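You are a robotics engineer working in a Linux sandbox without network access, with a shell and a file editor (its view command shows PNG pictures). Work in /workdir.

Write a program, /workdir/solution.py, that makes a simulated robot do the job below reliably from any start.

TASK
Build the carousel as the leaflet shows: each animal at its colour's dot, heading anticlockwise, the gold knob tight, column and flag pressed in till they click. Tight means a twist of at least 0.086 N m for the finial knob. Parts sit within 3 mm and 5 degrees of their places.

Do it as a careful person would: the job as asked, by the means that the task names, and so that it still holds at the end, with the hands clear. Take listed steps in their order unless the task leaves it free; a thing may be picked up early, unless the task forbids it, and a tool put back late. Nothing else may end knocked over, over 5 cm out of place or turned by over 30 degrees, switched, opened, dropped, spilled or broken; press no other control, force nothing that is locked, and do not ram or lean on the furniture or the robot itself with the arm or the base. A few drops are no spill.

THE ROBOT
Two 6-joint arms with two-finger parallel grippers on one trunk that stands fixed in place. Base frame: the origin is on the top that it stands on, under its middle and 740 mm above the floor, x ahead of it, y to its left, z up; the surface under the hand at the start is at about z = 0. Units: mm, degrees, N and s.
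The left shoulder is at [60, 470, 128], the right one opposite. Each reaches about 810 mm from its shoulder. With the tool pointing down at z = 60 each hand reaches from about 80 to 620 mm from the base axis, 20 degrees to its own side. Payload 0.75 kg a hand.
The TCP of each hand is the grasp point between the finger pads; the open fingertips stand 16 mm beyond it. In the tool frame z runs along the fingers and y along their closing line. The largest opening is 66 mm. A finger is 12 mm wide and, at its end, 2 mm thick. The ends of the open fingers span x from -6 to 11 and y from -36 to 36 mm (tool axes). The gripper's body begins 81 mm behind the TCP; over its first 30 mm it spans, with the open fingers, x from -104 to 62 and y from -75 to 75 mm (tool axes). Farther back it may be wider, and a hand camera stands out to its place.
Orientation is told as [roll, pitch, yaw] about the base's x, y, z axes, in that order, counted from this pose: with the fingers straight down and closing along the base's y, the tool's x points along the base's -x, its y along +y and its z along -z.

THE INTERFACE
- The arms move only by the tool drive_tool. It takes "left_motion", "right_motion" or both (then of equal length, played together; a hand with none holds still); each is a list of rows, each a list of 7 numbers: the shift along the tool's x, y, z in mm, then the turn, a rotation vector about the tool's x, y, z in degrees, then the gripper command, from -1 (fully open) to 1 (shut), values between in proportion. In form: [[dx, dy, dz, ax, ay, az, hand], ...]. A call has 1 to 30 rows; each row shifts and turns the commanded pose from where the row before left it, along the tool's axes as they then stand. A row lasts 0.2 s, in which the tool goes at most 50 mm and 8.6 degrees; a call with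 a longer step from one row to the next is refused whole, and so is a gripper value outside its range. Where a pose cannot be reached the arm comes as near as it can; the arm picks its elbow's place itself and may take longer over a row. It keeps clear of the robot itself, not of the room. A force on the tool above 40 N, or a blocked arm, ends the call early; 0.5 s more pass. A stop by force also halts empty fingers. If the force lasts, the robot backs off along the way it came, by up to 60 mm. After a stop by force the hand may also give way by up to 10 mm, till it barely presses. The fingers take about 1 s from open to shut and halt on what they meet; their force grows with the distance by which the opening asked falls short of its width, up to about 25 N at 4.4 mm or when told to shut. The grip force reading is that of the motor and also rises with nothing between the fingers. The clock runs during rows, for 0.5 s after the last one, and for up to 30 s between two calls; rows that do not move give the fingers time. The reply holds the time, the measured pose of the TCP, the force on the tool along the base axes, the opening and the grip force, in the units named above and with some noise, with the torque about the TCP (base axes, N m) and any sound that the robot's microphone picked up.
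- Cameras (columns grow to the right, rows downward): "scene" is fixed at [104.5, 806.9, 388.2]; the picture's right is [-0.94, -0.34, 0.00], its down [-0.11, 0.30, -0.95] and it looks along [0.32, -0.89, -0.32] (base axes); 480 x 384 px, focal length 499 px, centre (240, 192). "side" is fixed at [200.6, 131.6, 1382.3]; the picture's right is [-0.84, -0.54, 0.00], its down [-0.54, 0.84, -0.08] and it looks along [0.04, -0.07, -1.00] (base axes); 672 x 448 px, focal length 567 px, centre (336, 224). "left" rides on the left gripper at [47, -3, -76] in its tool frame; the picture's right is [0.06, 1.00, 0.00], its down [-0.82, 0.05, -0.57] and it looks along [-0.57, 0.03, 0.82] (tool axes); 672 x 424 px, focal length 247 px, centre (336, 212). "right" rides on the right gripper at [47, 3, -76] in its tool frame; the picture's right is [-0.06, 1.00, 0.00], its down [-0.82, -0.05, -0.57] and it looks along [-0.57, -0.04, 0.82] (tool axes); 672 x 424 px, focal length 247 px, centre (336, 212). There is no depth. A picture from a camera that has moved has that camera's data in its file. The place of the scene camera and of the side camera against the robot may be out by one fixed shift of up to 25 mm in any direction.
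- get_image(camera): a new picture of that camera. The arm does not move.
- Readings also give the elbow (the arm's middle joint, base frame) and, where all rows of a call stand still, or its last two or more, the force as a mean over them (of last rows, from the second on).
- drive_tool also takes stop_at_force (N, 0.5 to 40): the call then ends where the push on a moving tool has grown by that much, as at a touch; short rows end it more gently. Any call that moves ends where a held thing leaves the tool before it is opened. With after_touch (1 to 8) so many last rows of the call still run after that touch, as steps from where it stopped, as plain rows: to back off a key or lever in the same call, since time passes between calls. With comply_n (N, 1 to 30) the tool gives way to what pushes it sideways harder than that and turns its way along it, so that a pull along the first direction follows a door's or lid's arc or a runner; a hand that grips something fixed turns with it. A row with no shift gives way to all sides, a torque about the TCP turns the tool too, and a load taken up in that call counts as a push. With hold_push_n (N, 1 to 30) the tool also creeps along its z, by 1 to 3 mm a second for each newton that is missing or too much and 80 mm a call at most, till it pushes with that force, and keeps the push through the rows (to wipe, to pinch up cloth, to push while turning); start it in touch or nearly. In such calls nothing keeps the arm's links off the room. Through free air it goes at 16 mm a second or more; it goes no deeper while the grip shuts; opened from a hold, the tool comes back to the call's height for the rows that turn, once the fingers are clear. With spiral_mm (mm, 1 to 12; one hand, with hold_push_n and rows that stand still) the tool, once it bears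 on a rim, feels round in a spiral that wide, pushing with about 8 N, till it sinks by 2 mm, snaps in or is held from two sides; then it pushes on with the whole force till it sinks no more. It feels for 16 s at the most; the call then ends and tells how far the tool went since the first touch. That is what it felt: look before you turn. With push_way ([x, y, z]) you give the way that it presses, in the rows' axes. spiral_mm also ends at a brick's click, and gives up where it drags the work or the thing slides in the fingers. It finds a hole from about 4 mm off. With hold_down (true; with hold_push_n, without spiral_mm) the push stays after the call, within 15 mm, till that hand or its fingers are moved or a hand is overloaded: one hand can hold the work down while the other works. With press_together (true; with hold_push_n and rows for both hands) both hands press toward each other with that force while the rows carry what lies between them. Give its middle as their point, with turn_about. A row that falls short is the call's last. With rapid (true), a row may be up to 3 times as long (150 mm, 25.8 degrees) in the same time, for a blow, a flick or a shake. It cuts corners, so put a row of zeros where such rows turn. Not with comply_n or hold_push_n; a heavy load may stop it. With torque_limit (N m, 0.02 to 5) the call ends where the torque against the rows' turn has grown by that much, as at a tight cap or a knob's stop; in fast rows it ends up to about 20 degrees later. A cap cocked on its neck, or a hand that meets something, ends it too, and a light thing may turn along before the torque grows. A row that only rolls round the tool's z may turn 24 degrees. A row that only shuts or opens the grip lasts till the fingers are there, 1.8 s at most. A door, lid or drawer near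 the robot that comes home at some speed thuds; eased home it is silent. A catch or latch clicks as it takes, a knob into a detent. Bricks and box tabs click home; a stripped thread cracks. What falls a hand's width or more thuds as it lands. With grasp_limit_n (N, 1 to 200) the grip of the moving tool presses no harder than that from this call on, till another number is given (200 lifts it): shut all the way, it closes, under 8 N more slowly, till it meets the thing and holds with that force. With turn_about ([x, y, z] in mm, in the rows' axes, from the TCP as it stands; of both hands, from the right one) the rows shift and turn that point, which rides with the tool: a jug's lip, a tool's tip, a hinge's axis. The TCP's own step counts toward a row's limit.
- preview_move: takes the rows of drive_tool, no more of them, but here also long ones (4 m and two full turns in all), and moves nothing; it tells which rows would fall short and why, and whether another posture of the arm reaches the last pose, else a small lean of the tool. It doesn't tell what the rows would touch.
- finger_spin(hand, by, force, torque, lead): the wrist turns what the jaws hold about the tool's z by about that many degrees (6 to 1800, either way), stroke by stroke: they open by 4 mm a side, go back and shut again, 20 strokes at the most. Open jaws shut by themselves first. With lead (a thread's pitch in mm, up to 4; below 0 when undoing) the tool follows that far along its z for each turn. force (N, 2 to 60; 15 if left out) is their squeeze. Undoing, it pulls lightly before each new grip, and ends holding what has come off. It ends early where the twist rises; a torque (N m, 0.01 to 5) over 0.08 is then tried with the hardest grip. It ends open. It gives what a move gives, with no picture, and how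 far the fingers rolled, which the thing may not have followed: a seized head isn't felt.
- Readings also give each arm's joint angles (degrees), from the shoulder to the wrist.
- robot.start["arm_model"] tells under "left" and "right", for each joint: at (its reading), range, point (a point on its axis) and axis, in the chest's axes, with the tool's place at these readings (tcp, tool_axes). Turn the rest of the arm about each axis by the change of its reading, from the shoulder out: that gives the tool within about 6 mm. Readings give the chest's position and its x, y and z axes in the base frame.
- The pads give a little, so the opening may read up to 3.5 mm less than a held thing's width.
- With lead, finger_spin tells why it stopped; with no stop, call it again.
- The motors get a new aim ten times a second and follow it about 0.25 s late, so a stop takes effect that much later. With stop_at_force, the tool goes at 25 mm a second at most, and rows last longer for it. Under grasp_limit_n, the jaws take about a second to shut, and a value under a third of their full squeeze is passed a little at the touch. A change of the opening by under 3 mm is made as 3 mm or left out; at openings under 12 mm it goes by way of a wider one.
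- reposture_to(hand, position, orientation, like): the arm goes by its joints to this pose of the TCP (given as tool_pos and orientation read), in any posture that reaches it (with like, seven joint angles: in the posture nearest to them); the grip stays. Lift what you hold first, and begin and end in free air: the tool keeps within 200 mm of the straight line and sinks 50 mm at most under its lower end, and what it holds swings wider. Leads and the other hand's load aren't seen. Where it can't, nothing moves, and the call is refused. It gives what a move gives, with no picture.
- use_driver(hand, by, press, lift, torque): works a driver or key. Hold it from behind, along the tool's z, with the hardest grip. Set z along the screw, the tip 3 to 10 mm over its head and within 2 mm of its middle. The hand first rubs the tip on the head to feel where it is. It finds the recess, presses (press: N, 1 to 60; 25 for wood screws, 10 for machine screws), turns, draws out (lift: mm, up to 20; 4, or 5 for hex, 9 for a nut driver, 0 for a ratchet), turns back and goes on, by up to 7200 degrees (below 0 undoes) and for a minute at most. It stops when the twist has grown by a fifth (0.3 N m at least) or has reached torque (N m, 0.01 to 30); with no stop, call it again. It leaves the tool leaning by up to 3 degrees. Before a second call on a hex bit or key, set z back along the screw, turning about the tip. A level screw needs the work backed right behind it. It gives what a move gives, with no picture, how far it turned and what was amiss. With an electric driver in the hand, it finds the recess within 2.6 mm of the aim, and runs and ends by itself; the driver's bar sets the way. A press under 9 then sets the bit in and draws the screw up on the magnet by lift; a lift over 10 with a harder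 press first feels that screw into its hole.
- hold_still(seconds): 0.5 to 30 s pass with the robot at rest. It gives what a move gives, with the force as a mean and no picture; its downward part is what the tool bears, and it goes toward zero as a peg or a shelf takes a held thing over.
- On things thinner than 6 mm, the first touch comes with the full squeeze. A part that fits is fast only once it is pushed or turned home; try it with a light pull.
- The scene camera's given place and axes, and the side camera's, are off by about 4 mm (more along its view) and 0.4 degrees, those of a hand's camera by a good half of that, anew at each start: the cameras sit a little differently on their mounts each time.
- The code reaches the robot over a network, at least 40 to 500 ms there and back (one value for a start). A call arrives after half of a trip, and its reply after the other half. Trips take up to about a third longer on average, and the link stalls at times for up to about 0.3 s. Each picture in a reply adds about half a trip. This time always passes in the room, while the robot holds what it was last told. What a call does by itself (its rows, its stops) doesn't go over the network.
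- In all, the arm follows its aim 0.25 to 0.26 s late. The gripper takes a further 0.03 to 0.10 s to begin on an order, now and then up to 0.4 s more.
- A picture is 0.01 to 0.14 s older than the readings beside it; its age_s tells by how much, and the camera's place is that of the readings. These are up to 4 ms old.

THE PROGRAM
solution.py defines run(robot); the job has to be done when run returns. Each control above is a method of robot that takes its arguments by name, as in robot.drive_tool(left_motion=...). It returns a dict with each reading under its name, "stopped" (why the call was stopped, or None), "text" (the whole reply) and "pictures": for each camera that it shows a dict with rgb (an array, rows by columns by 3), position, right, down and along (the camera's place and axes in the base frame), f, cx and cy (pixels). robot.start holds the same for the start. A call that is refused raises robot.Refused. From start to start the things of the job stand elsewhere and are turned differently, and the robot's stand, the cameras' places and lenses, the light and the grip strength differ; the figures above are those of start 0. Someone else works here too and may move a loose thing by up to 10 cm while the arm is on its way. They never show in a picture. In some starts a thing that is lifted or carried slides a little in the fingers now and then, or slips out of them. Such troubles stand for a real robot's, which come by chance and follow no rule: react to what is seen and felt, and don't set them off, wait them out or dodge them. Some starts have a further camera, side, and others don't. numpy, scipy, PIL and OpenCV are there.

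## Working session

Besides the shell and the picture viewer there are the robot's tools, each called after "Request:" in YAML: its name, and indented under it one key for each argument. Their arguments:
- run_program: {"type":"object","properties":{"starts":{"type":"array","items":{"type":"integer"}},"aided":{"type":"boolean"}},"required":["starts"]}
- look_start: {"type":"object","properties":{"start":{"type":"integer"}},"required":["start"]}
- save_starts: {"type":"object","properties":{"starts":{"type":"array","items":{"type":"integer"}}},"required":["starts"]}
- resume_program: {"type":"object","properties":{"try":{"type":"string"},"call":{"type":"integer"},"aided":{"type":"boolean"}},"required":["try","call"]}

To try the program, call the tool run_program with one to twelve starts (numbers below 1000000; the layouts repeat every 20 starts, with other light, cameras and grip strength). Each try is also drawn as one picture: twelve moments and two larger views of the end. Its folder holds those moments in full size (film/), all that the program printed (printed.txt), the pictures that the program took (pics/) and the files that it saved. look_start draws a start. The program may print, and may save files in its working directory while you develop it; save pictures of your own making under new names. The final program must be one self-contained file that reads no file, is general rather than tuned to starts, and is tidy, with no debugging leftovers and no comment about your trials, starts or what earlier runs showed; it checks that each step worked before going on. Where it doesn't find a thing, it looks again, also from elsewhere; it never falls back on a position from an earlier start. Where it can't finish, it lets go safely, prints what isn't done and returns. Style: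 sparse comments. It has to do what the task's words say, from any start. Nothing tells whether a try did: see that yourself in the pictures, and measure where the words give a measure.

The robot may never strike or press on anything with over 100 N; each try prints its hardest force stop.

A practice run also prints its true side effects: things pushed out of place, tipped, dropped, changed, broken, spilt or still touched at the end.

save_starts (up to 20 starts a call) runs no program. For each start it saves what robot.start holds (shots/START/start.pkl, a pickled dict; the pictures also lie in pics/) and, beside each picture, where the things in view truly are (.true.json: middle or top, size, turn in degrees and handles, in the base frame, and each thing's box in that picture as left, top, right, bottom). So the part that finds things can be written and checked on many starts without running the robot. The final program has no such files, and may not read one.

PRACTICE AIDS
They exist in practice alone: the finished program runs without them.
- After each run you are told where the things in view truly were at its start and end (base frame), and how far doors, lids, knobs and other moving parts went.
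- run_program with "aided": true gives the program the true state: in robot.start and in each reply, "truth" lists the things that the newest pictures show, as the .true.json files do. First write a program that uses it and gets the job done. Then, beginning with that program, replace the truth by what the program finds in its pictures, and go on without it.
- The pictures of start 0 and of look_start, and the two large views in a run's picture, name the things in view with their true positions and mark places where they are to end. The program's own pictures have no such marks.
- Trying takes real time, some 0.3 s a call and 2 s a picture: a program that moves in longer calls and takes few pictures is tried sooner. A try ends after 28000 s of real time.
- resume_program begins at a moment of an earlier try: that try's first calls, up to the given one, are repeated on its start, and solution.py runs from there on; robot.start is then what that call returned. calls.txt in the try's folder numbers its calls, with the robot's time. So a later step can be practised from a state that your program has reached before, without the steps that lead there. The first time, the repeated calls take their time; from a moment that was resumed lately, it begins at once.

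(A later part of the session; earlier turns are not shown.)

Request:
run_program:
  starts: [242,246,247,252,253,255,257,258,243,251,250,248]

```text
start 242: the program ran to its end; ended at 1848 s after 1067 calls; force stops 0; side effects: none; picture: runs/030_start242/film.png
truly, at the start (base frame, mm): carousel plinth middle [363.0, 27.0, 20.0], turned -28.0 degrees; wooden elephant middle [242.0, 361.0, 37.0], turned -90.0 degrees; wooden tiger middle [242.0, 255.0, 37.0], turned -90.0 degrees; wooden turtle middle [307.0, 362.0, 33.0], turned -90.0 degrees; wooden tapir middle [307.0, 251.0, 36.0], turned -90.0 degrees; striped pole middle [392.0, 394.0, 63.0], turned 180.0 degrees; striped pole middle [392.0, 338.0, 63.0], turned 180.0 degrees; striped pole middle [392.0, 282.0, 63.0], turned 180.0 degrees; striped pole middle [392.0, 226.0, 63.0], turned 180.0 degrees; carousel canopy middle [353.0, -288.0, 24.0], turned -176.0 degrees; centre column middle [249.0, -176.0, 82.0], turned -96.0 degrees; finial knob middle [222.0, -253.0, 16.0], turned 174.0 degrees; pennant flag middle [223.0, -338.0, 28.0], turned -96.0 degrees; carousel parts tray middle [322.0, -264.0, 10.0], turned -96.0 degrees; carousel parts tray middle [322.0, 310.0, 13.0], turned -90.0 degrees; carousel leaflet middle [597.0, 30.0, 133.0], turned -90.0 degrees
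truly, at the end (base frame, mm): carousel plinth middle [372.0, 9.0, 20.0], turned -28.0 degrees; wooden elephant middle [350.0, -42.0, 55.0], turned -28.0 degrees; wooden tiger middle [420.0, -16.0, 55.0], turned 62.0 degrees; wooden turtle middle [395.0, 59.0, 51.0], turned 153.0 degrees; wooden tapir middle [321.0, 31.0, 54.0], turned -118.0 degrees; striped pole middle [349.0, 80.0, 81.0], turned 142.0 degrees; striped pole middle [300.0, -14.0, 81.0], turned 138.0 degrees; striped pole middle [443.0, 31.0, 81.0], turned 107.0 degrees; striped pole middle [394.0, -63.0, 81.0], turned 120.0 degrees; carousel canopy middle [372.0, 9.0, 145.0], turned -118.0 degrees; centre column middle [372.0, 9.0, 100.0], turned -118.0 degrees; finial knob middle [372.0, 9.0, 177.0], turned -94.0 degrees; pennant flag middle [371.0, 18.0, 206.0], turned 92.0 degrees; carousel parts tray middle [322.0, 310.0, 13.0], turned -90.0 degrees; carousel parts tray middle [322.0, -264.0, 10.0], turned -96.0 degrees
the carousel is built

start 246: the program ran to its end; ended at 1193 s after 834 calls; force stops 0; side effects: none; picture: runs/030_start246/film.png
truly, at the start (base frame, mm): carousel plinth middle [294.0, 52.0, 20.0], turned 73.0 degrees; wooden elephant middle [242.0, 361.0, 37.0], turned -90.0 degrees; wooden tiger middle [242.0, 255.0, 37.0], turned -90.0 degrees; wooden turtle middle [307.0, 362.0, 33.0], turned -90.0 degrees; wooden tapir middle [307.0, 251.0, 36.0], turned -90.0 degrees; striped pole middle [392.0, 394.0, 63.0], turned 180.0 degrees; striped pole middle [392.0, 338.0, 63.0], turned 180.0 degrees; striped pole middle [392.0, 282.0, 63.0], turned 180.0 degrees; striped pole middle [392.0, 226.0, 63.0], turned 180.0 degrees; carousel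 canopy middle [356.0, -270.0, 24.0], turned -170.0 degrees; centre column middle [240.0, -170.0, 82.0], turned -90.0 degrees; finial knob middle [222.0, -250.0, 16.0], turned 180.0 degrees; pennant flag middle [232.0, -334.0, 28.0], turned -90.0 degrees; carousel parts tray middle [322.0, -250.0, 10.0], turned -90.0 degrees; carousel leaflet middle [578.0, -22.0, 133.0], turned -91.0 degrees; carousel parts tray middle [322.0, 310.0, 13.0], turned -90.0 degrees
truly, at the end (base frame, mm): carousel plinth middle [298.0, 46.0, 20.0], turned 72.0 degrees; wooden elephant middle [351.0, 33.0, 55.0], turned 72.0 degrees; wooden tiger middle [315.0, 99.0, 55.0], turned 162.0 degrees; wooden turtle middle [245.0, 61.0, 51.0], turned -109.0 degrees; wooden tapir middle [285.0, -7.0, 54.0], turned -18.0 degrees; striped pole middle [265.0, 113.0, 81.0], turned 129.0 degrees; striped pole middle [231.0, 13.0, 81.0], turned 132.0 degrees; striped pole middle [365.0, 80.0, 81.0], turned 131.0 degrees; striped pole middle [332.0, -21.0, 81.0], turned 118.0 degrees; carousel canopy middle [298.0, 46.0, 145.0], turned -109.0 degrees; centre column middle [298.0, 46.0, 100.0], turned -106.0 degrees; finial knob middle [298.0, 46.0, 177.0], turned 71.0 degrees; pennant flag middle [302.0, 54.0, 206.0], turned 62.0 degrees; carousel parts tray middle [322.0, 310.0, 13.0], turned -90.0 degrees; carousel parts tray middle [322.0, -250.0, 10.0], turned -90.0 degrees
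the carousel is built

start 247: the program ran to its end; ended at 1560 s after 858 calls; force stops 0; side effects: none; picture: runs/030_start247/film.png
truly, at the start (base frame, mm): carousel plinth middle [315.0, 77.0, 20.0], turned -168.0 degrees; wooden elephant middle [207.0, 410.0, 37.0], turned -91.0 degrees; wooden tiger middle [206.0, 304.0, 37.0], turned -91.0 degrees; wooden turtle middle [272.0, 410.0, 33.0], turned -91.0 degrees; wooden tapir middle [271.0, 299.0, 36.0], turned -91.0 degrees; striped pole middle [358.0, 441.0, 63.0], turned 179.0 degrees; striped pole middle [357.0, 385.0, 63.0], turned 179.0 degrees; striped pole middle [356.0, 329.0, 63.0], turned 179.0 degrees; striped pole middle [355.0, 273.0, 63.0], turned 179.0 degrees; carousel canopy middle [294.0, -204.0, 24.0], turned -167.0 degrees; centre column middle [172.0, -111.0, 82.0], turned -87.0 degrees; finial knob middle [159.0, -191.0, 16.0], turned -177.0 degrees; pennant flag middle [173.0, -275.0, 28.0], turned -87.0 degrees; carousel parts tray middle [286.0, 358.0, 13.0], turned -91.0 degrees; carousel parts tray middle [259.0, -186.0, 10.0], turned -87.0 degrees; carousel leaflet middle [542.0, 33.0, 133.0], turned -91.0 degrees
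truly, at the end (base frame, mm): carousel plinth middle [319.0, 72.0, 20.0], turned -169.0 degrees; wooden elephant middle [305.0, 125.0, 55.0], turned -169.0 degrees; wooden tiger middle [266.0, 61.0, 55.0], turned -79.0 degrees; wooden turtle middle [333.0, 19.0, 51.0], turned 11.0 degrees; wooden tapir middle [372.0, 86.0, 54.0], turned 101.0 degrees; striped pole middle [257.0, 114.0, 81.0], turned 113.0 degrees; striped pole middle [361.0, 135.0, 81.0], turned 138.0 degrees; striped pole middle [278.0, 10.0, 81.0], turned 146.0 degrees; striped pole middle [382.0, 30.0, 81.0], turned 88.0 degrees; carousel canopy middle [319.0, 72.0, 145.0], turned 101.0 degrees; centre column middle [319.0, 72.0, 100.0], turned -81.0 degrees; finial knob middle [319.0, 72.0, 177.0], turned -171.0 degrees; pennant flag middle [318.0, 81.0, 206.0], turned 102.0 degrees; carousel parts tray middle [287.0, 358.0, 13.0], turned -91.0 degrees; carousel parts tray middle [259.0, -186.0, 10.0], turned -87.0 degrees
trouble: the elephant does not go in
the carousel is built

start 252: the program ran to its end; ended at 1956 s after 1510 calls; force stops 4, the hardest at 43 N; side effects: none; picture: runs/030_start252/film.png
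truly, at the start (base frame, mm): carousel plinth middle [318.0, 13.0, 20.0], turned 178.0 degrees; wooden elephant middle [264.0, 357.0, 37.0], turned -94.0 degrees; wooden tiger middle [257.0, 251.0, 37.0], turned -94.0 degrees; wooden turtle middle [329.0, 354.0, 33.0], turned -94.0 degrees; wooden tapir middle [322.0, 243.0, 36.0], turned -94.0 degrees; striped pole middle [415.0, 380.0, 63.0], turned 176.0 degrees; striped pole middle [412.0, 324.0, 63.0], turned 176.0 degrees; striped pole middle [408.0, 269.0, 63.0], turned 176.0 degrees; striped pole middle [405.0, 213.0, 63.0], turned 176.0 degrees; carousel canopy middle [347.0, -259.0, 24.0], turned -159.0 degrees; centre column middle [213.0, -183.0, 82.0], turned -79.0 degrees; finial knob middle [211.0, -265.0, 16.0], turned -169.0 degrees; pennant flag middle [237.0, -345.0, 28.0], turned -79.0 degrees; carousel parts tray middle [309.0, -246.0, 10.0], turned -79.0 degrees; carousel leaflet middle [597.0, 30.0, 133.0], turned -90.0 degrees; carousel parts tray middle [340.0, 301.0, 13.0], turned -94.0 degrees
truly, at the end (base frame, mm): carousel plinth middle [318.0, 15.0, 20.0], turned 179.0 degrees; wooden elephant middle [315.0, 70.0, 55.0], turned 179.0 degrees; wooden tiger middle [263.0, 16.0, 55.0], turned -91.0 degrees; wooden turtle middle [320.0, -40.0, 51.0], turned -1.0 degrees; wooden tapir middle [373.0, 18.0, 54.0], turned 89.0 degrees; striped pole middle [266.0, 69.0, 81.0], turned 131.0 degrees; striped pole middle [372.0, 67.0, 81.0], turned 121.0 degrees; striped pole middle [264.0, -37.0, 81.0], turned 154.0 degrees; striped pole middle [370.0, -39.0, 81.0], turned 131.0 degrees; carousel canopy middle [318.0, 15.0, 145.0], turned -92.0 degrees; centre column middle [318.0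, 15.0, 100.0], turned -90.0 degrees; finial knob middle [318.0, 15.0, 177.0], turned -179.0 degrees; pennant flag middle [322.0, 23.0, 206.0], turned 61.0 degrees; carousel parts tray middle [309.0, -246.0, 10.0], turned -79.0 degrees; carousel parts tray middle [341.0, 302.0, 13.0], turned -93.0 degrees
trouble: the column does not click
trouble: the column does not click
trouble: the column does not click
trouble: the column does not click
trouble: the column does not click
trouble: the column does not click
trouble: the column does not click
trouble: the column does not click
trouble: the column does not click
trouble: the column does not click
trouble: the column does not click
trouble: the column does not click
trouble: the column does not click
trouble: the column does not click
trouble: the column does not click
trouble: the column does not click
trouble: the column does not click
trouble: the column does not click
trouble: the column does not click
trouble: the column does not click
trouble: the column does not click
trouble: the column does not click
trouble: the column does not click
trouble: the column does not click
not done: column (in place, but not fast)

start 253: the program ran to its end; ended at 2121 s after 1188 calls; force stops 0; side effects: none; picture: runs/030_start253/film.png
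truly, at the start (base frame, mm): carousel plinth middle [319.0, -36.0, 20.0], turned -175.0 degrees; wooden elephant middle [258.0, 288.0, 37.0], turned -89.0 degrees; wooden tiger middle [259.0, 182.0, 37.0], turned -89.0 degrees; wooden turtle middle [323.0, 290.0, 33.0], turned -89.0 degrees; wooden tapir middle [324.0, 179.0, 36.0], turned -89.0 degrees; striped pole middle [407.0, 323.0, 63.0], turned -179.0 degrees; striped pole middle [408.0, 267.0, 63.0], turned -179.0 degrees; striped pole middle [409.0, 211.0, 63.0], turned -179.0 degrees; striped pole middle [409.0, 155.0, 63.0], turned -179.0 degrees; carousel canopy middle [360.0, -342.0, 24.0], turned -176.0 degrees; centre column middle [255.0, -231.0, 82.0], turned -96.0 degrees; finial knob middle [229.0, -308.0, 16.0], turned 174.0 degrees; pennant flag middle [231.0, -393.0, 28.0], turned -96.0 degrees; carousel parts tray middle [338.0, 238.0, 13.0], turned -89.0 degrees; carousel parts tray middle [329.0, -318.0, 10.0], turned -96.0 degrees; carousel leaflet middle [596.0, -50.0, 133.0], turned -89.0 degrees
truly, at the end (base frame, mm): carousel plinth middle [328.0, -44.0, 20.0], turned -178.0 degrees; wooden elephant middle [322.0, 11.0, 55.0], turned -178.0 degrees; wooden tiger middle [273.0, -46.0, 55.0], turned -88.0 degrees; wooden turtle middle [332.0, -99.0, 51.0], turned 2.0 degrees; wooden tapir middle [383.0, -38.0, 54.0], turned 92.0 degrees; striped pole middle [273.0, 8.0, 81.0], turned 121.0 degrees; striped pole middle [380.0, 11.0, 81.0], turned 132.0 degrees; striped pole middle [277.0, -98.0, 81.0], turned 110.0 degrees; striped pole middle [383.0, -95.0, 81.0], turned -100.0 degrees; carousel canopy middle [328.0, -43.0, 145.0], turned -178.0 degrees; centre column middle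 [328.0, -44.0, 100.0], turned -87.0 degrees; finial knob middle [328.0, -44.0, 177.0], turned 172.0 degrees; pennant flag middle [334.0, -37.0, 206.0], turned 50.0 degrees; carousel parts tray middle [328.0, -320.0, 10.0], turned -96.0 degrees; carousel parts tray middle [338.0, 238.0, 13.0], turned -89.0 degrees
trouble: the tapir does not go in
trouble: the hand has no room to put the tapir in
trouble: the tapir does not go home
the carousel is built

start 255: the program ran to its end; ended at 1243 s after 884 calls; force stops 0; side effects: none; picture: runs/030_start255/film.png
truly, at the start (base frame, mm): carousel plinth middle [271.0, 34.0, 20.0], turned 20.0 degrees; wooden elephant middle [267.0, 349.0, 37.0], turned -94.0 degrees; wooden tiger middle [260.0, 243.0, 37.0], turned -94.0 degrees; wooden turtle middle [332.0, 347.0, 33.0], turned -94.0 degrees; wooden tapir middle [324.0, 235.0, 36.0], turned -94.0 degrees; striped pole middle [418.0, 373.0, 63.0], turned 176.0 degrees; striped pole middle [415.0, 317.0, 63.0], turned 176.0 degrees; striped pole middle [411.0, 261.0, 63.0], turned 176.0 degrees; striped pole middle [408.0, 205.0, 63.0], turned 176.0 degrees; carousel canopy middle [350.0, -277.0, 24.0], turned -171.0 degrees; centre column middle [235.0, -175.0, 82.0], turned -91.0 degrees; finial knob middle [216.0, -255.0, 16.0], turned 179.0 degrees; pennant flag middle [225.0, -339.0, 28.0], turned -91.0 degrees; carousel parts tray middle [316.0, -257.0, 10.0], turned -91.0 degrees; carousel parts tray middle [343.0, 293.0, 13.0], turned -94.0 degrees; carousel leaflet middle [597.0, 30.0, 133.0], turned -90.0 degrees
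truly, at the end (base frame, mm): carousel plinth middle [270.0, 34.0, 20.0], turned 19.0 degrees; wooden elephant middle [292.0, -17.0, 55.0], turned 19.0 degrees; wooden tiger middle [322.0, 52.0, 55.0], turned 109.0 degrees; wooden turtle middle [250.0, 85.0, 51.0], turned -161.0 degrees; wooden tapir middle [220.0, 12.0, 54.0], turned -71.0 degrees; striped pole middle [203.0, 66.0, 81.0], turned 123.0 degrees; striped pole middle [303.0, 101.0, 81.0], turned 135.0 degrees; striped pole middle [238.0, -34.0, 81.0], turned -171.0 degrees; striped pole middle [338.0, 1.0, 81.0], turned 79.0 degrees; carousel canopy middle [270.0, 33.0, 145.0], turned -162.0 degrees; centre column middle [270.0, 34.0, 100.0], turned -72.0 degrees; finial knob middle [270.0, 34.0, 177.0], turned 169.0 degrees; pennant flag middle [274.0, 42.0, 206.0], turned 63.0 degrees; carousel parts tray middle [316.0, -257.0, 10.0], turned -91.0 degrees; carousel parts tray middle [343.0, 294.0, 13.0], turned -94.0 degrees
the carousel is built

start 257: the program ran to its end; ended at 1573 s after 868 calls; force stops 0; side effects: none; picture: runs/030_start257/film.png
truly, at the start (base frame, mm): carousel plinth middle [352.0, -12.0, 20.0], turned 29.0 degrees; wooden elephant middle [253.0, 308.0, 37.0], turned -90.0 degrees; wooden tiger middle [253.0, 202.0, 37.0], turned -90.0 degrees; wooden turtle middle [318.0, 310.0, 33.0], turned -90.0 degrees; wooden tapir middle [318.0, 198.0, 36.0], turned -90.0 degrees; striped pole middle [403.0, 341.0, 63.0], turned 180.0 degrees; striped pole middle [403.0, 285.0, 63.0], turned 180.0 degrees; striped pole middle [403.0, 229.0, 63.0], turned 180.0 degrees; striped pole middle [403.0, 173.0, 63.0], turned 180.0 degrees; carousel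 canopy middle [351.0, -327.0, 24.0], turned -176.0 degrees; centre column middle [247.0, -215.0, 82.0], turned -96.0 degrees; finial knob middle [220.0, -292.0, 16.0], turned 174.0 degrees; pennant flag middle [221.0, -377.0, 28.0], turned -96.0 degrees; carousel parts tray middle [333.0, 257.0, 13.0], turned -90.0 degrees; carousel parts tray middle [320.0, -304.0, 10.0], turned -96.0 degrees; carousel leaflet middle [597.0, -20.0, 133.0], turned -90.0 degrees
truly, at the end (base frame, mm): carousel plinth middle [344.0, -20.0, 20.0], turned 32.0 degrees; wooden elephant middle [376.0, -65.0, 55.0], turned 32.0 degrees; wooden tiger middle [390.0, 9.0, 55.0], turned 122.0 degrees; wooden turtle middle [313.0, 25.0, 51.0], turned -149.0 degrees; wooden tapir middle [299.0, -53.0, 54.0], turned -58.0 degrees; striped pole middle [271.0, -3.0, 81.0], turned 123.0 degrees; striped pole middle [361.0, 53.0, 81.0], turned 152.0 degrees; striped pole middle [327.0, -93.0, 81.0], turned 143.0 degrees; striped pole middle [417.0, -37.0, 81.0], turned 98.0 degrees; carousel canopy middle [344.0, -21.0, 145.0], turned -149.0 degrees; centre column middle [344.0, -20.0, 100.0], turned -60.0 degrees; finial knob middle [344.0, -20.0, 177.0], turned 158.0 degrees; pennant flag middle [348.0, -13.0, 206.0], turned 61.0 degrees; carousel parts tray middle [319.0, -304.0, 10.0], turned -96.0 degrees; carousel parts tray middle [333.0, 258.0, 13.0], turned -90.0 degrees
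the carousel is built

start 258: the program ran to its end; ended at 1382 s after 901 calls; force stops 1, the hardest at 40 N; side effects: none; picture: runs/030_start258/film.png
truly, at the start (base frame, mm): carousel plinth middle [323.0, 30.0, 20.0], turned -17.0 degrees; wooden elephant middle [242.0, 361.0, 37.0], turned -90.0 degrees; wooden tiger middle [242.0, 255.0, 37.0], turned -90.0 degrees; wooden turtle middle [307.0, 362.0, 33.0], turned -90.0 degrees; wooden tapir middle [307.0, 251.0, 36.0], turned -90.0 degrees; striped pole middle [392.0, 394.0, 63.0], turned 180.0 degrees; striped pole middle [392.0, 338.0, 63.0], turned 180.0 degrees; striped pole middle [392.0, 282.0, 63.0], turned 180.0 degrees; striped pole middle [392.0, 226.0, 63.0], turned 180.0 degrees; carousel canopy middle [358.0, -280.0, 24.0], turned -169.0 degrees; centre column middle [240.0, -182.0, 82.0], turned -89.0 degrees; finial knob middle [224.0, -262.0, 16.0], turned -179.0 degrees; pennant flag middle [235.0, -346.0, 28.0], turned -89.0 degrees; carousel parts tray middle [322.0, 310.0, 13.0], turned -90.0 degrees; carousel parts tray middle [324.0, -261.0, 10.0], turned -89.0 degrees; carousel leaflet middle [585.0, 21.0, 133.0], turned -91.0 degrees
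truly, at the end (base frame, mm): carousel plinth middle [322.0, 27.0, 20.0], turned -18.0 degrees; wooden elephant middle [309.0, -27.0, 55.0], turned -17.0 degrees; wooden tiger middle [375.0, 10.0, 55.0], turned 72.0 degrees; wooden turtle middle [336.0, 80.0, 51.0], turned 162.0 degrees; wooden tapir middle [268.0, 40.0, 54.0], turned -108.0 degrees; striped pole middle [288.0, 94.0, 81.0], turned 130.0 degrees; striped pole middle [255.0, -7.0, 81.0], turned 135.0 degrees; striped pole middle [388.0, 61.0, 81.0], turned 118.0 degrees; striped pole middle [356.0, -39.0, 81.0], turned 101.0 degrees; carousel canopy middle [322.0, 27.0, 145.0], turned -108.0 degrees; centre column middle [322.0, 27.0, 100.0], turned -107.0 degrees; finial knob middle [322.0, 27.0, 177.0], turned -77.0 degrees; pennant flag middle [320.0, 36.0, 206.0], turned 101.0 degrees; carousel parts tray middle [322.0, 310.0, 13.0], turned -90.0 degrees; carousel parts tray middle [324.0, -261.0, 10.0], turned -89.0 degrees
trouble: the canopy does not go home
trouble: the flag is not between the fingers
trouble: the flag is not between the fingers
the carousel is built

start 243: the program ran to its end; ended at 1314 s after 907 calls; force stops 0; side effects: none; picture: runs/030_start243/film.png
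truly, at the start (base frame, mm): carousel plinth middle [346.0, 40.0, 20.0], turned 75.0 degrees; wooden elephant middle [242.0, 361.0, 37.0], turned -90.0 degrees; wooden tiger middle [242.0, 255.0, 37.0], turned -90.0 degrees; wooden turtle middle [307.0, 362.0, 33.0], turned -90.0 degrees; wooden tapir middle [307.0, 251.0, 36.0], turned -90.0 degrees; striped pole middle [392.0, 394.0, 63.0], turned 180.0 degrees; striped pole middle [392.0, 338.0, 63.0], turned 180.0 degrees; striped pole middle [392.0, 282.0, 63.0], turned 180.0 degrees; striped pole middle [392.0, 226.0, 63.0], turned 180.0 degrees; carousel canopy middle [353.0, -274.0, 24.0], turned -166.0 degrees; centre column middle [230.0, -183.0, 82.0], turned -86.0 degrees; finial knob middle [218.0, -264.0, 16.0], turned -176.0 degrees; pennant flag middle [235.0, -347.0, 28.0], turned -86.0 degrees; carousel parts tray middle [322.0, 310.0, 13.0], turned -90.0 degrees; carousel parts tray middle [318.0, -256.0, 10.0], turned -86.0 degrees; carousel leaflet middle [589.0, 70.0, 133.0], turned -89.0 degrees
truly, at the end (base frame, mm): carousel plinth middle [347.0, 42.0, 20.0], turned 74.0 degrees; wooden elephant middle [401.0, 31.0, 55.0], turned 74.0 degrees; wooden tiger middle [362.0, 95.0, 55.0], turned 164.0 degrees; wooden turtle middle [294.0, 54.0, 51.0], turned -106.0 degrees; wooden tapir middle [336.0, -13.0, 54.0], turned -16.0 degrees; striped pole middle [310.0, 107.0, 81.0], turned 129.0 degrees; striped pole middle [282.0, 5.0, 81.0], turned 148.0 degrees; striped pole middle [412.0, 78.0, 81.0], turned 133.0 degrees; striped pole middle [384.0, -24.0, 81.0], turned 162.0 degrees; carousel canopy middle [347.0, 41.0, 145.0], turned 164.0 degrees; centre column middle [347.0,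 42.0, 100.0], turned -104.0 degrees; finial knob middle [347.0, 42.0, 177.0], turned 60.0 degrees; pennant flag middle [353.0, 49.0, 206.0], turned 53.0 degrees; carousel parts tray middle [322.0, 310.0, 13.0], turned -90.0 degrees; carousel parts tray middle [318.0, -257.0, 10.0], turned -85.0 degrees
trouble: the column does not show over its place
trouble: the canopy does not go home
trouble: the flag is not between the fingers
the carousel is built

start 251: the program ran to its end; ended at 1598 s after 830 calls; force stops 0; side effects: none; picture: runs/030_start251/film.png
truly, at the start (base frame, mm): carousel plinth middle [200.0, 91.0, 20.0], turned -99.0 degrees; wooden elephant middle [211.0, 400.0, 37.0], turned -91.0 degrees; wooden tiger middle [209.0, 294.0, 37.0], turned -91.0 degrees; wooden turtle middle [276.0, 400.0, 33.0], turned -91.0 degrees; wooden tapir middle [273.0, 289.0, 36.0], turned -91.0 degrees; striped pole middle [361.0, 430.0, 63.0], turned 179.0 degrees; striped pole middle [360.0, 374.0, 63.0], turned 179.0 degrees; striped pole middle [359.0, 318.0, 63.0], turned 179.0 degrees; striped pole middle [358.0, 262.0, 63.0], turned 179.0 degrees; carousel canopy middle [284.0, -224.0, 24.0], turned -170.0 degrees; centre column middle [168.0, -124.0, 82.0], turned -90.0 degrees; finial knob middle [150.0, -204.0, 16.0], turned -180.0 degrees; pennant flag middle [161.0, -288.0, 28.0], turned -90.0 degrees; carousel leaflet middle [547.0, 80.0, 133.0], turned -90.0 degrees; carousel parts tray middle [290.0, 348.0, 13.0], turned -91.0 degrees; carousel parts tray middle [250.0, -204.0, 10.0], turned -90.0 degrees
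truly, at the end (base frame, mm): carousel plinth middle [198.0, 89.0, 20.0], turned -99.0 degrees; wooden elephant middle [143.0, 93.0, 55.0], turned -99.0 degrees; wooden tiger middle [190.0, 34.0, 55.0], turned -9.0 degrees; wooden turtle middle [253.0, 83.0, 51.0], turned 81.0 degrees; wooden tapir middle [203.0, 143.0, 54.0], turned 171.0 degrees; striped pole middle [154.0, 150.0, 81.0], turned 124.0 degrees; striped pole middle [259.0, 132.0, 81.0], turned 120.0 degrees; striped pole middle [137.0, 45.0, 81.0], turned 141.0 degrees; striped pole middle [242.0, 28.0, 81.0], turned 36.0 degrees; carousel canopy middle [198.0, 88.0, 145.0], turned 170.0 degrees; centre column middle [198.0, 89.0, 100.0], turned -100.0 degrees; finial knob middle [198.0, 89.0, 177.0], turned 36.0 degrees; pennant flag middle [195.0, 97.0, 206.0], turned 111.0 degrees; carousel parts tray middle [290.0, 348.0, 13.0], turned -91.0 degrees; carousel parts tray middle [250.0, -204.0, 10.0], turned -90.0 degrees; carousel leaflet middle [547.0, 80.0, 133.0], turned -90.0 degrees
the carousel is built

start 250: the program ran to its end; ended at 1292 s after 934 calls; force stops 0; side effects: none; picture: runs/030_start250/film.png
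truly, at the start (base frame, mm): carousel plinth middle [248.0, -52.0, 20.0], turned -15.0 degrees; wooden elephant middle [242.0, 261.0, 37.0], turned -90.0 degrees; wooden tiger middle [242.0, 155.0, 37.0], turned -90.0 degrees; wooden turtle middle [307.0, 262.0, 33.0], turned -90.0 degrees; wooden tapir middle [307.0, 151.0, 36.0], turned -90.0 degrees; striped pole middle [392.0, 294.0, 63.0], turned 180.0 degrees; striped pole middle [392.0, 238.0, 63.0], turned 180.0 degrees; striped pole middle [392.0, 182.0, 63.0], turned 180.0 degrees; striped pole middle [392.0, 126.0, 63.0], turned 180.0 degrees; carousel canopy middle [360.0, -386.0, 24.0], turned -175.0 degrees; centre column middle [254.0, -276.0, 82.0], turned -95.0 degrees; finial knob middle [228.0, -354.0, 16.0], turned 175.0 degrees; pennant flag middle [231.0, -438.0, 28.0], turned -95.0 degrees; carousel parts tray middle [322.0, 210.0, 13.0], turned -90.0 degrees; carousel parts tray middle [328.0, -363.0, 10.0], turned -95.0 degrees; carousel leaflet middle [593.0, -87.0, 133.0], turned -92.0 degrees
truly, at the end (base frame, mm): carousel plinth middle [251.0, -63.0, 20.0], turned -14.0 degrees; wooden elephant middle [241.0, -117.0, 55.0], turned -14.0 degrees; wooden tiger middle [304.0, -77.0, 55.0], turned 76.0 degrees; wooden turtle middle [262.0, -9.0, 51.0], turned 166.0 degrees; wooden tapir middle [196.0, -54.0, 54.0], turned -104.0 degrees; striped pole middle [212.0, 1.0, 81.0], turned 135.0 degrees; striped pole middle [315.0, -25.0, 81.0], turned 117.0 degrees; striped pole middle [186.0, -102.0, 81.0], turned 151.0 degrees; striped pole middle [289.0, -128.0, 81.0], turned -154.0 degrees; carousel canopy middle [251.0, -64.0, 145.0], turned -104.0 degrees; centre column middle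 [251.0, -63.0, 100.0], turned -103.0 degrees; finial knob middle [251.0, -63.0, 177.0], turned -136.0 degrees; pennant flag middle [256.0, -56.0, 206.0], turned 54.0 degrees; carousel parts tray middle [328.0, -363.0, 10.0], turned -95.0 degrees; carousel parts tray middle [322.0, 210.0, 13.0], turned -90.0 degrees
trouble: the tapir does not go home
the carousel is built

start 248: the program ran to its end; ended at 1252 s after 892 calls; force stops 0; side effects: none; picture: runs/030_start248/film.png
truly, at the start (base frame, mm): carousel plinth middle [353.0, 15.0, 20.0], turned 86.0 degrees; wooden elephant middle [254.0, 337.0, 37.0], turned -93.0 degrees; wooden tiger middle [248.0, 231.0, 37.0], turned -93.0 degrees; wooden turtle middle [319.0, 335.0, 33.0], turned -93.0 degrees; wooden tapir middle [313.0, 224.0, 36.0], turned -93.0 degrees; striped pole middle [405.0, 362.0, 63.0], turned 177.0 degrees; striped pole middle [402.0, 306.0, 63.0], turned 177.0 degrees; striped pole middle [399.0, 250.0, 63.0], turned 177.0 degrees; striped pole middle [396.0, 194.0, 63.0], turned 177.0 degrees; carousel canopy middle [347.0, -288.0, 24.0], turned -178.0 degrees; centre column middle [245.0, -174.0, 82.0], turned -98.0 degrees; finial knob middle [217.0, -250.0, 16.0], turned 172.0 degrees; pennant flag middle [216.0, -335.0, 28.0], turned -98.0 degrees; carousel parts tray middle [331.0, 282.0, 13.0], turned -93.0 degrees; carousel parts tray middle [316.0, -264.0, 10.0], turned -98.0 degrees; carousel leaflet middle [588.0, 31.0, 133.0], turned -88.0 degrees
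truly, at the end (base frame, mm): carousel plinth middle [355.0, 7.0, 20.0], turned 87.0 degrees; wooden elephant middle [410.0, 8.0, 55.0], turned 87.0 degrees; wooden tiger middle [358.0, 61.0, 55.0], turned 177.0 degrees; wooden turtle middle [299.0, 7.0, 51.0], turned -92.0 degrees; wooden tapir middle [356.0, -48.0, 54.0], turned -3.0 degrees; striped pole middle [304.0, 63.0, 81.0], turned 133.0 degrees; striped pole middle [411.0, 57.0, 81.0], turned 152.0 degrees; striped pole middle [299.0, -43.0, 81.0], turned 143.0 degrees; striped pole middle [404.0, -49.0, 81.0], turned 133.0 degrees; carousel canopy middle [355.0, 6.0, 145.0], turned 176.0 degrees; centre column middle [355.0, 7.0, 100.0], turned -94.0 degrees; finial knob middle [355.0, 7.0, 177.0], turned 61.0 degrees; pennant flag middle [353.0, 16.0, 206.0], turned 100.0 degrees; carousel parts tray middle [316.0, -264.0, 10.0], turned -98.0 degrees; carousel parts tray middle [330.0, 282.0, 13.0], turned -93.0 degrees
the carousel is built
```

```bash
cd /workdir; md5sum solution.py dev/v12/solution_new.py; ls; ls -d */ | head -50
```

```text
65897df59a29028013e5990214317381  solution.py
65897df59a29028013e5990214317381  dev/v12/solution_new.py
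dev
pics
runs
shots
solution.py
start0
dev/
pics/
runs/
shots/
start0/
```

```bash
cd /workdir; ls runs | tail -30; ls runs/030_start252; cat runs/030_start252/printed.txt
```

```text
026_start316
026_start317
027_start220
027_start223
027_start224
027_start225
027_start228
027_start230
027_start231
027_start234
027_start236
027_start239
027_start241
027_start249
028_start223
029_start312
029_start313
029_start314
030_start242
030_start243
030_start246
030_start247
030_start248
030_start250
030_start251
030_start252
030_start253
030_start255
030_start257
030_start258
calls.txt
film
film.png
pics
printed.txt
solution.py
trouble: the column does not click
trouble: the column does not click
trouble: the column does not click
trouble: the column does not click
trouble: the column does not click
trouble: the column does not click
trouble: the column does not click
trouble: the column does not click
trouble: the column does not click
trouble: the column does not click
trouble: the column does not click
trouble: the column does not click
trouble: the column does not click
trouble: the column does not click
trouble: the column does not click
trouble: the column does not click
trouble: the column does not click
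trouble: the column does not click
trouble: the column does not click
trouble: the column does not click
trouble: the column does not click
trouble: the column does not click
trouble: the column does not click
trouble: the column does not click
not done: column (in place, but not fast)
```

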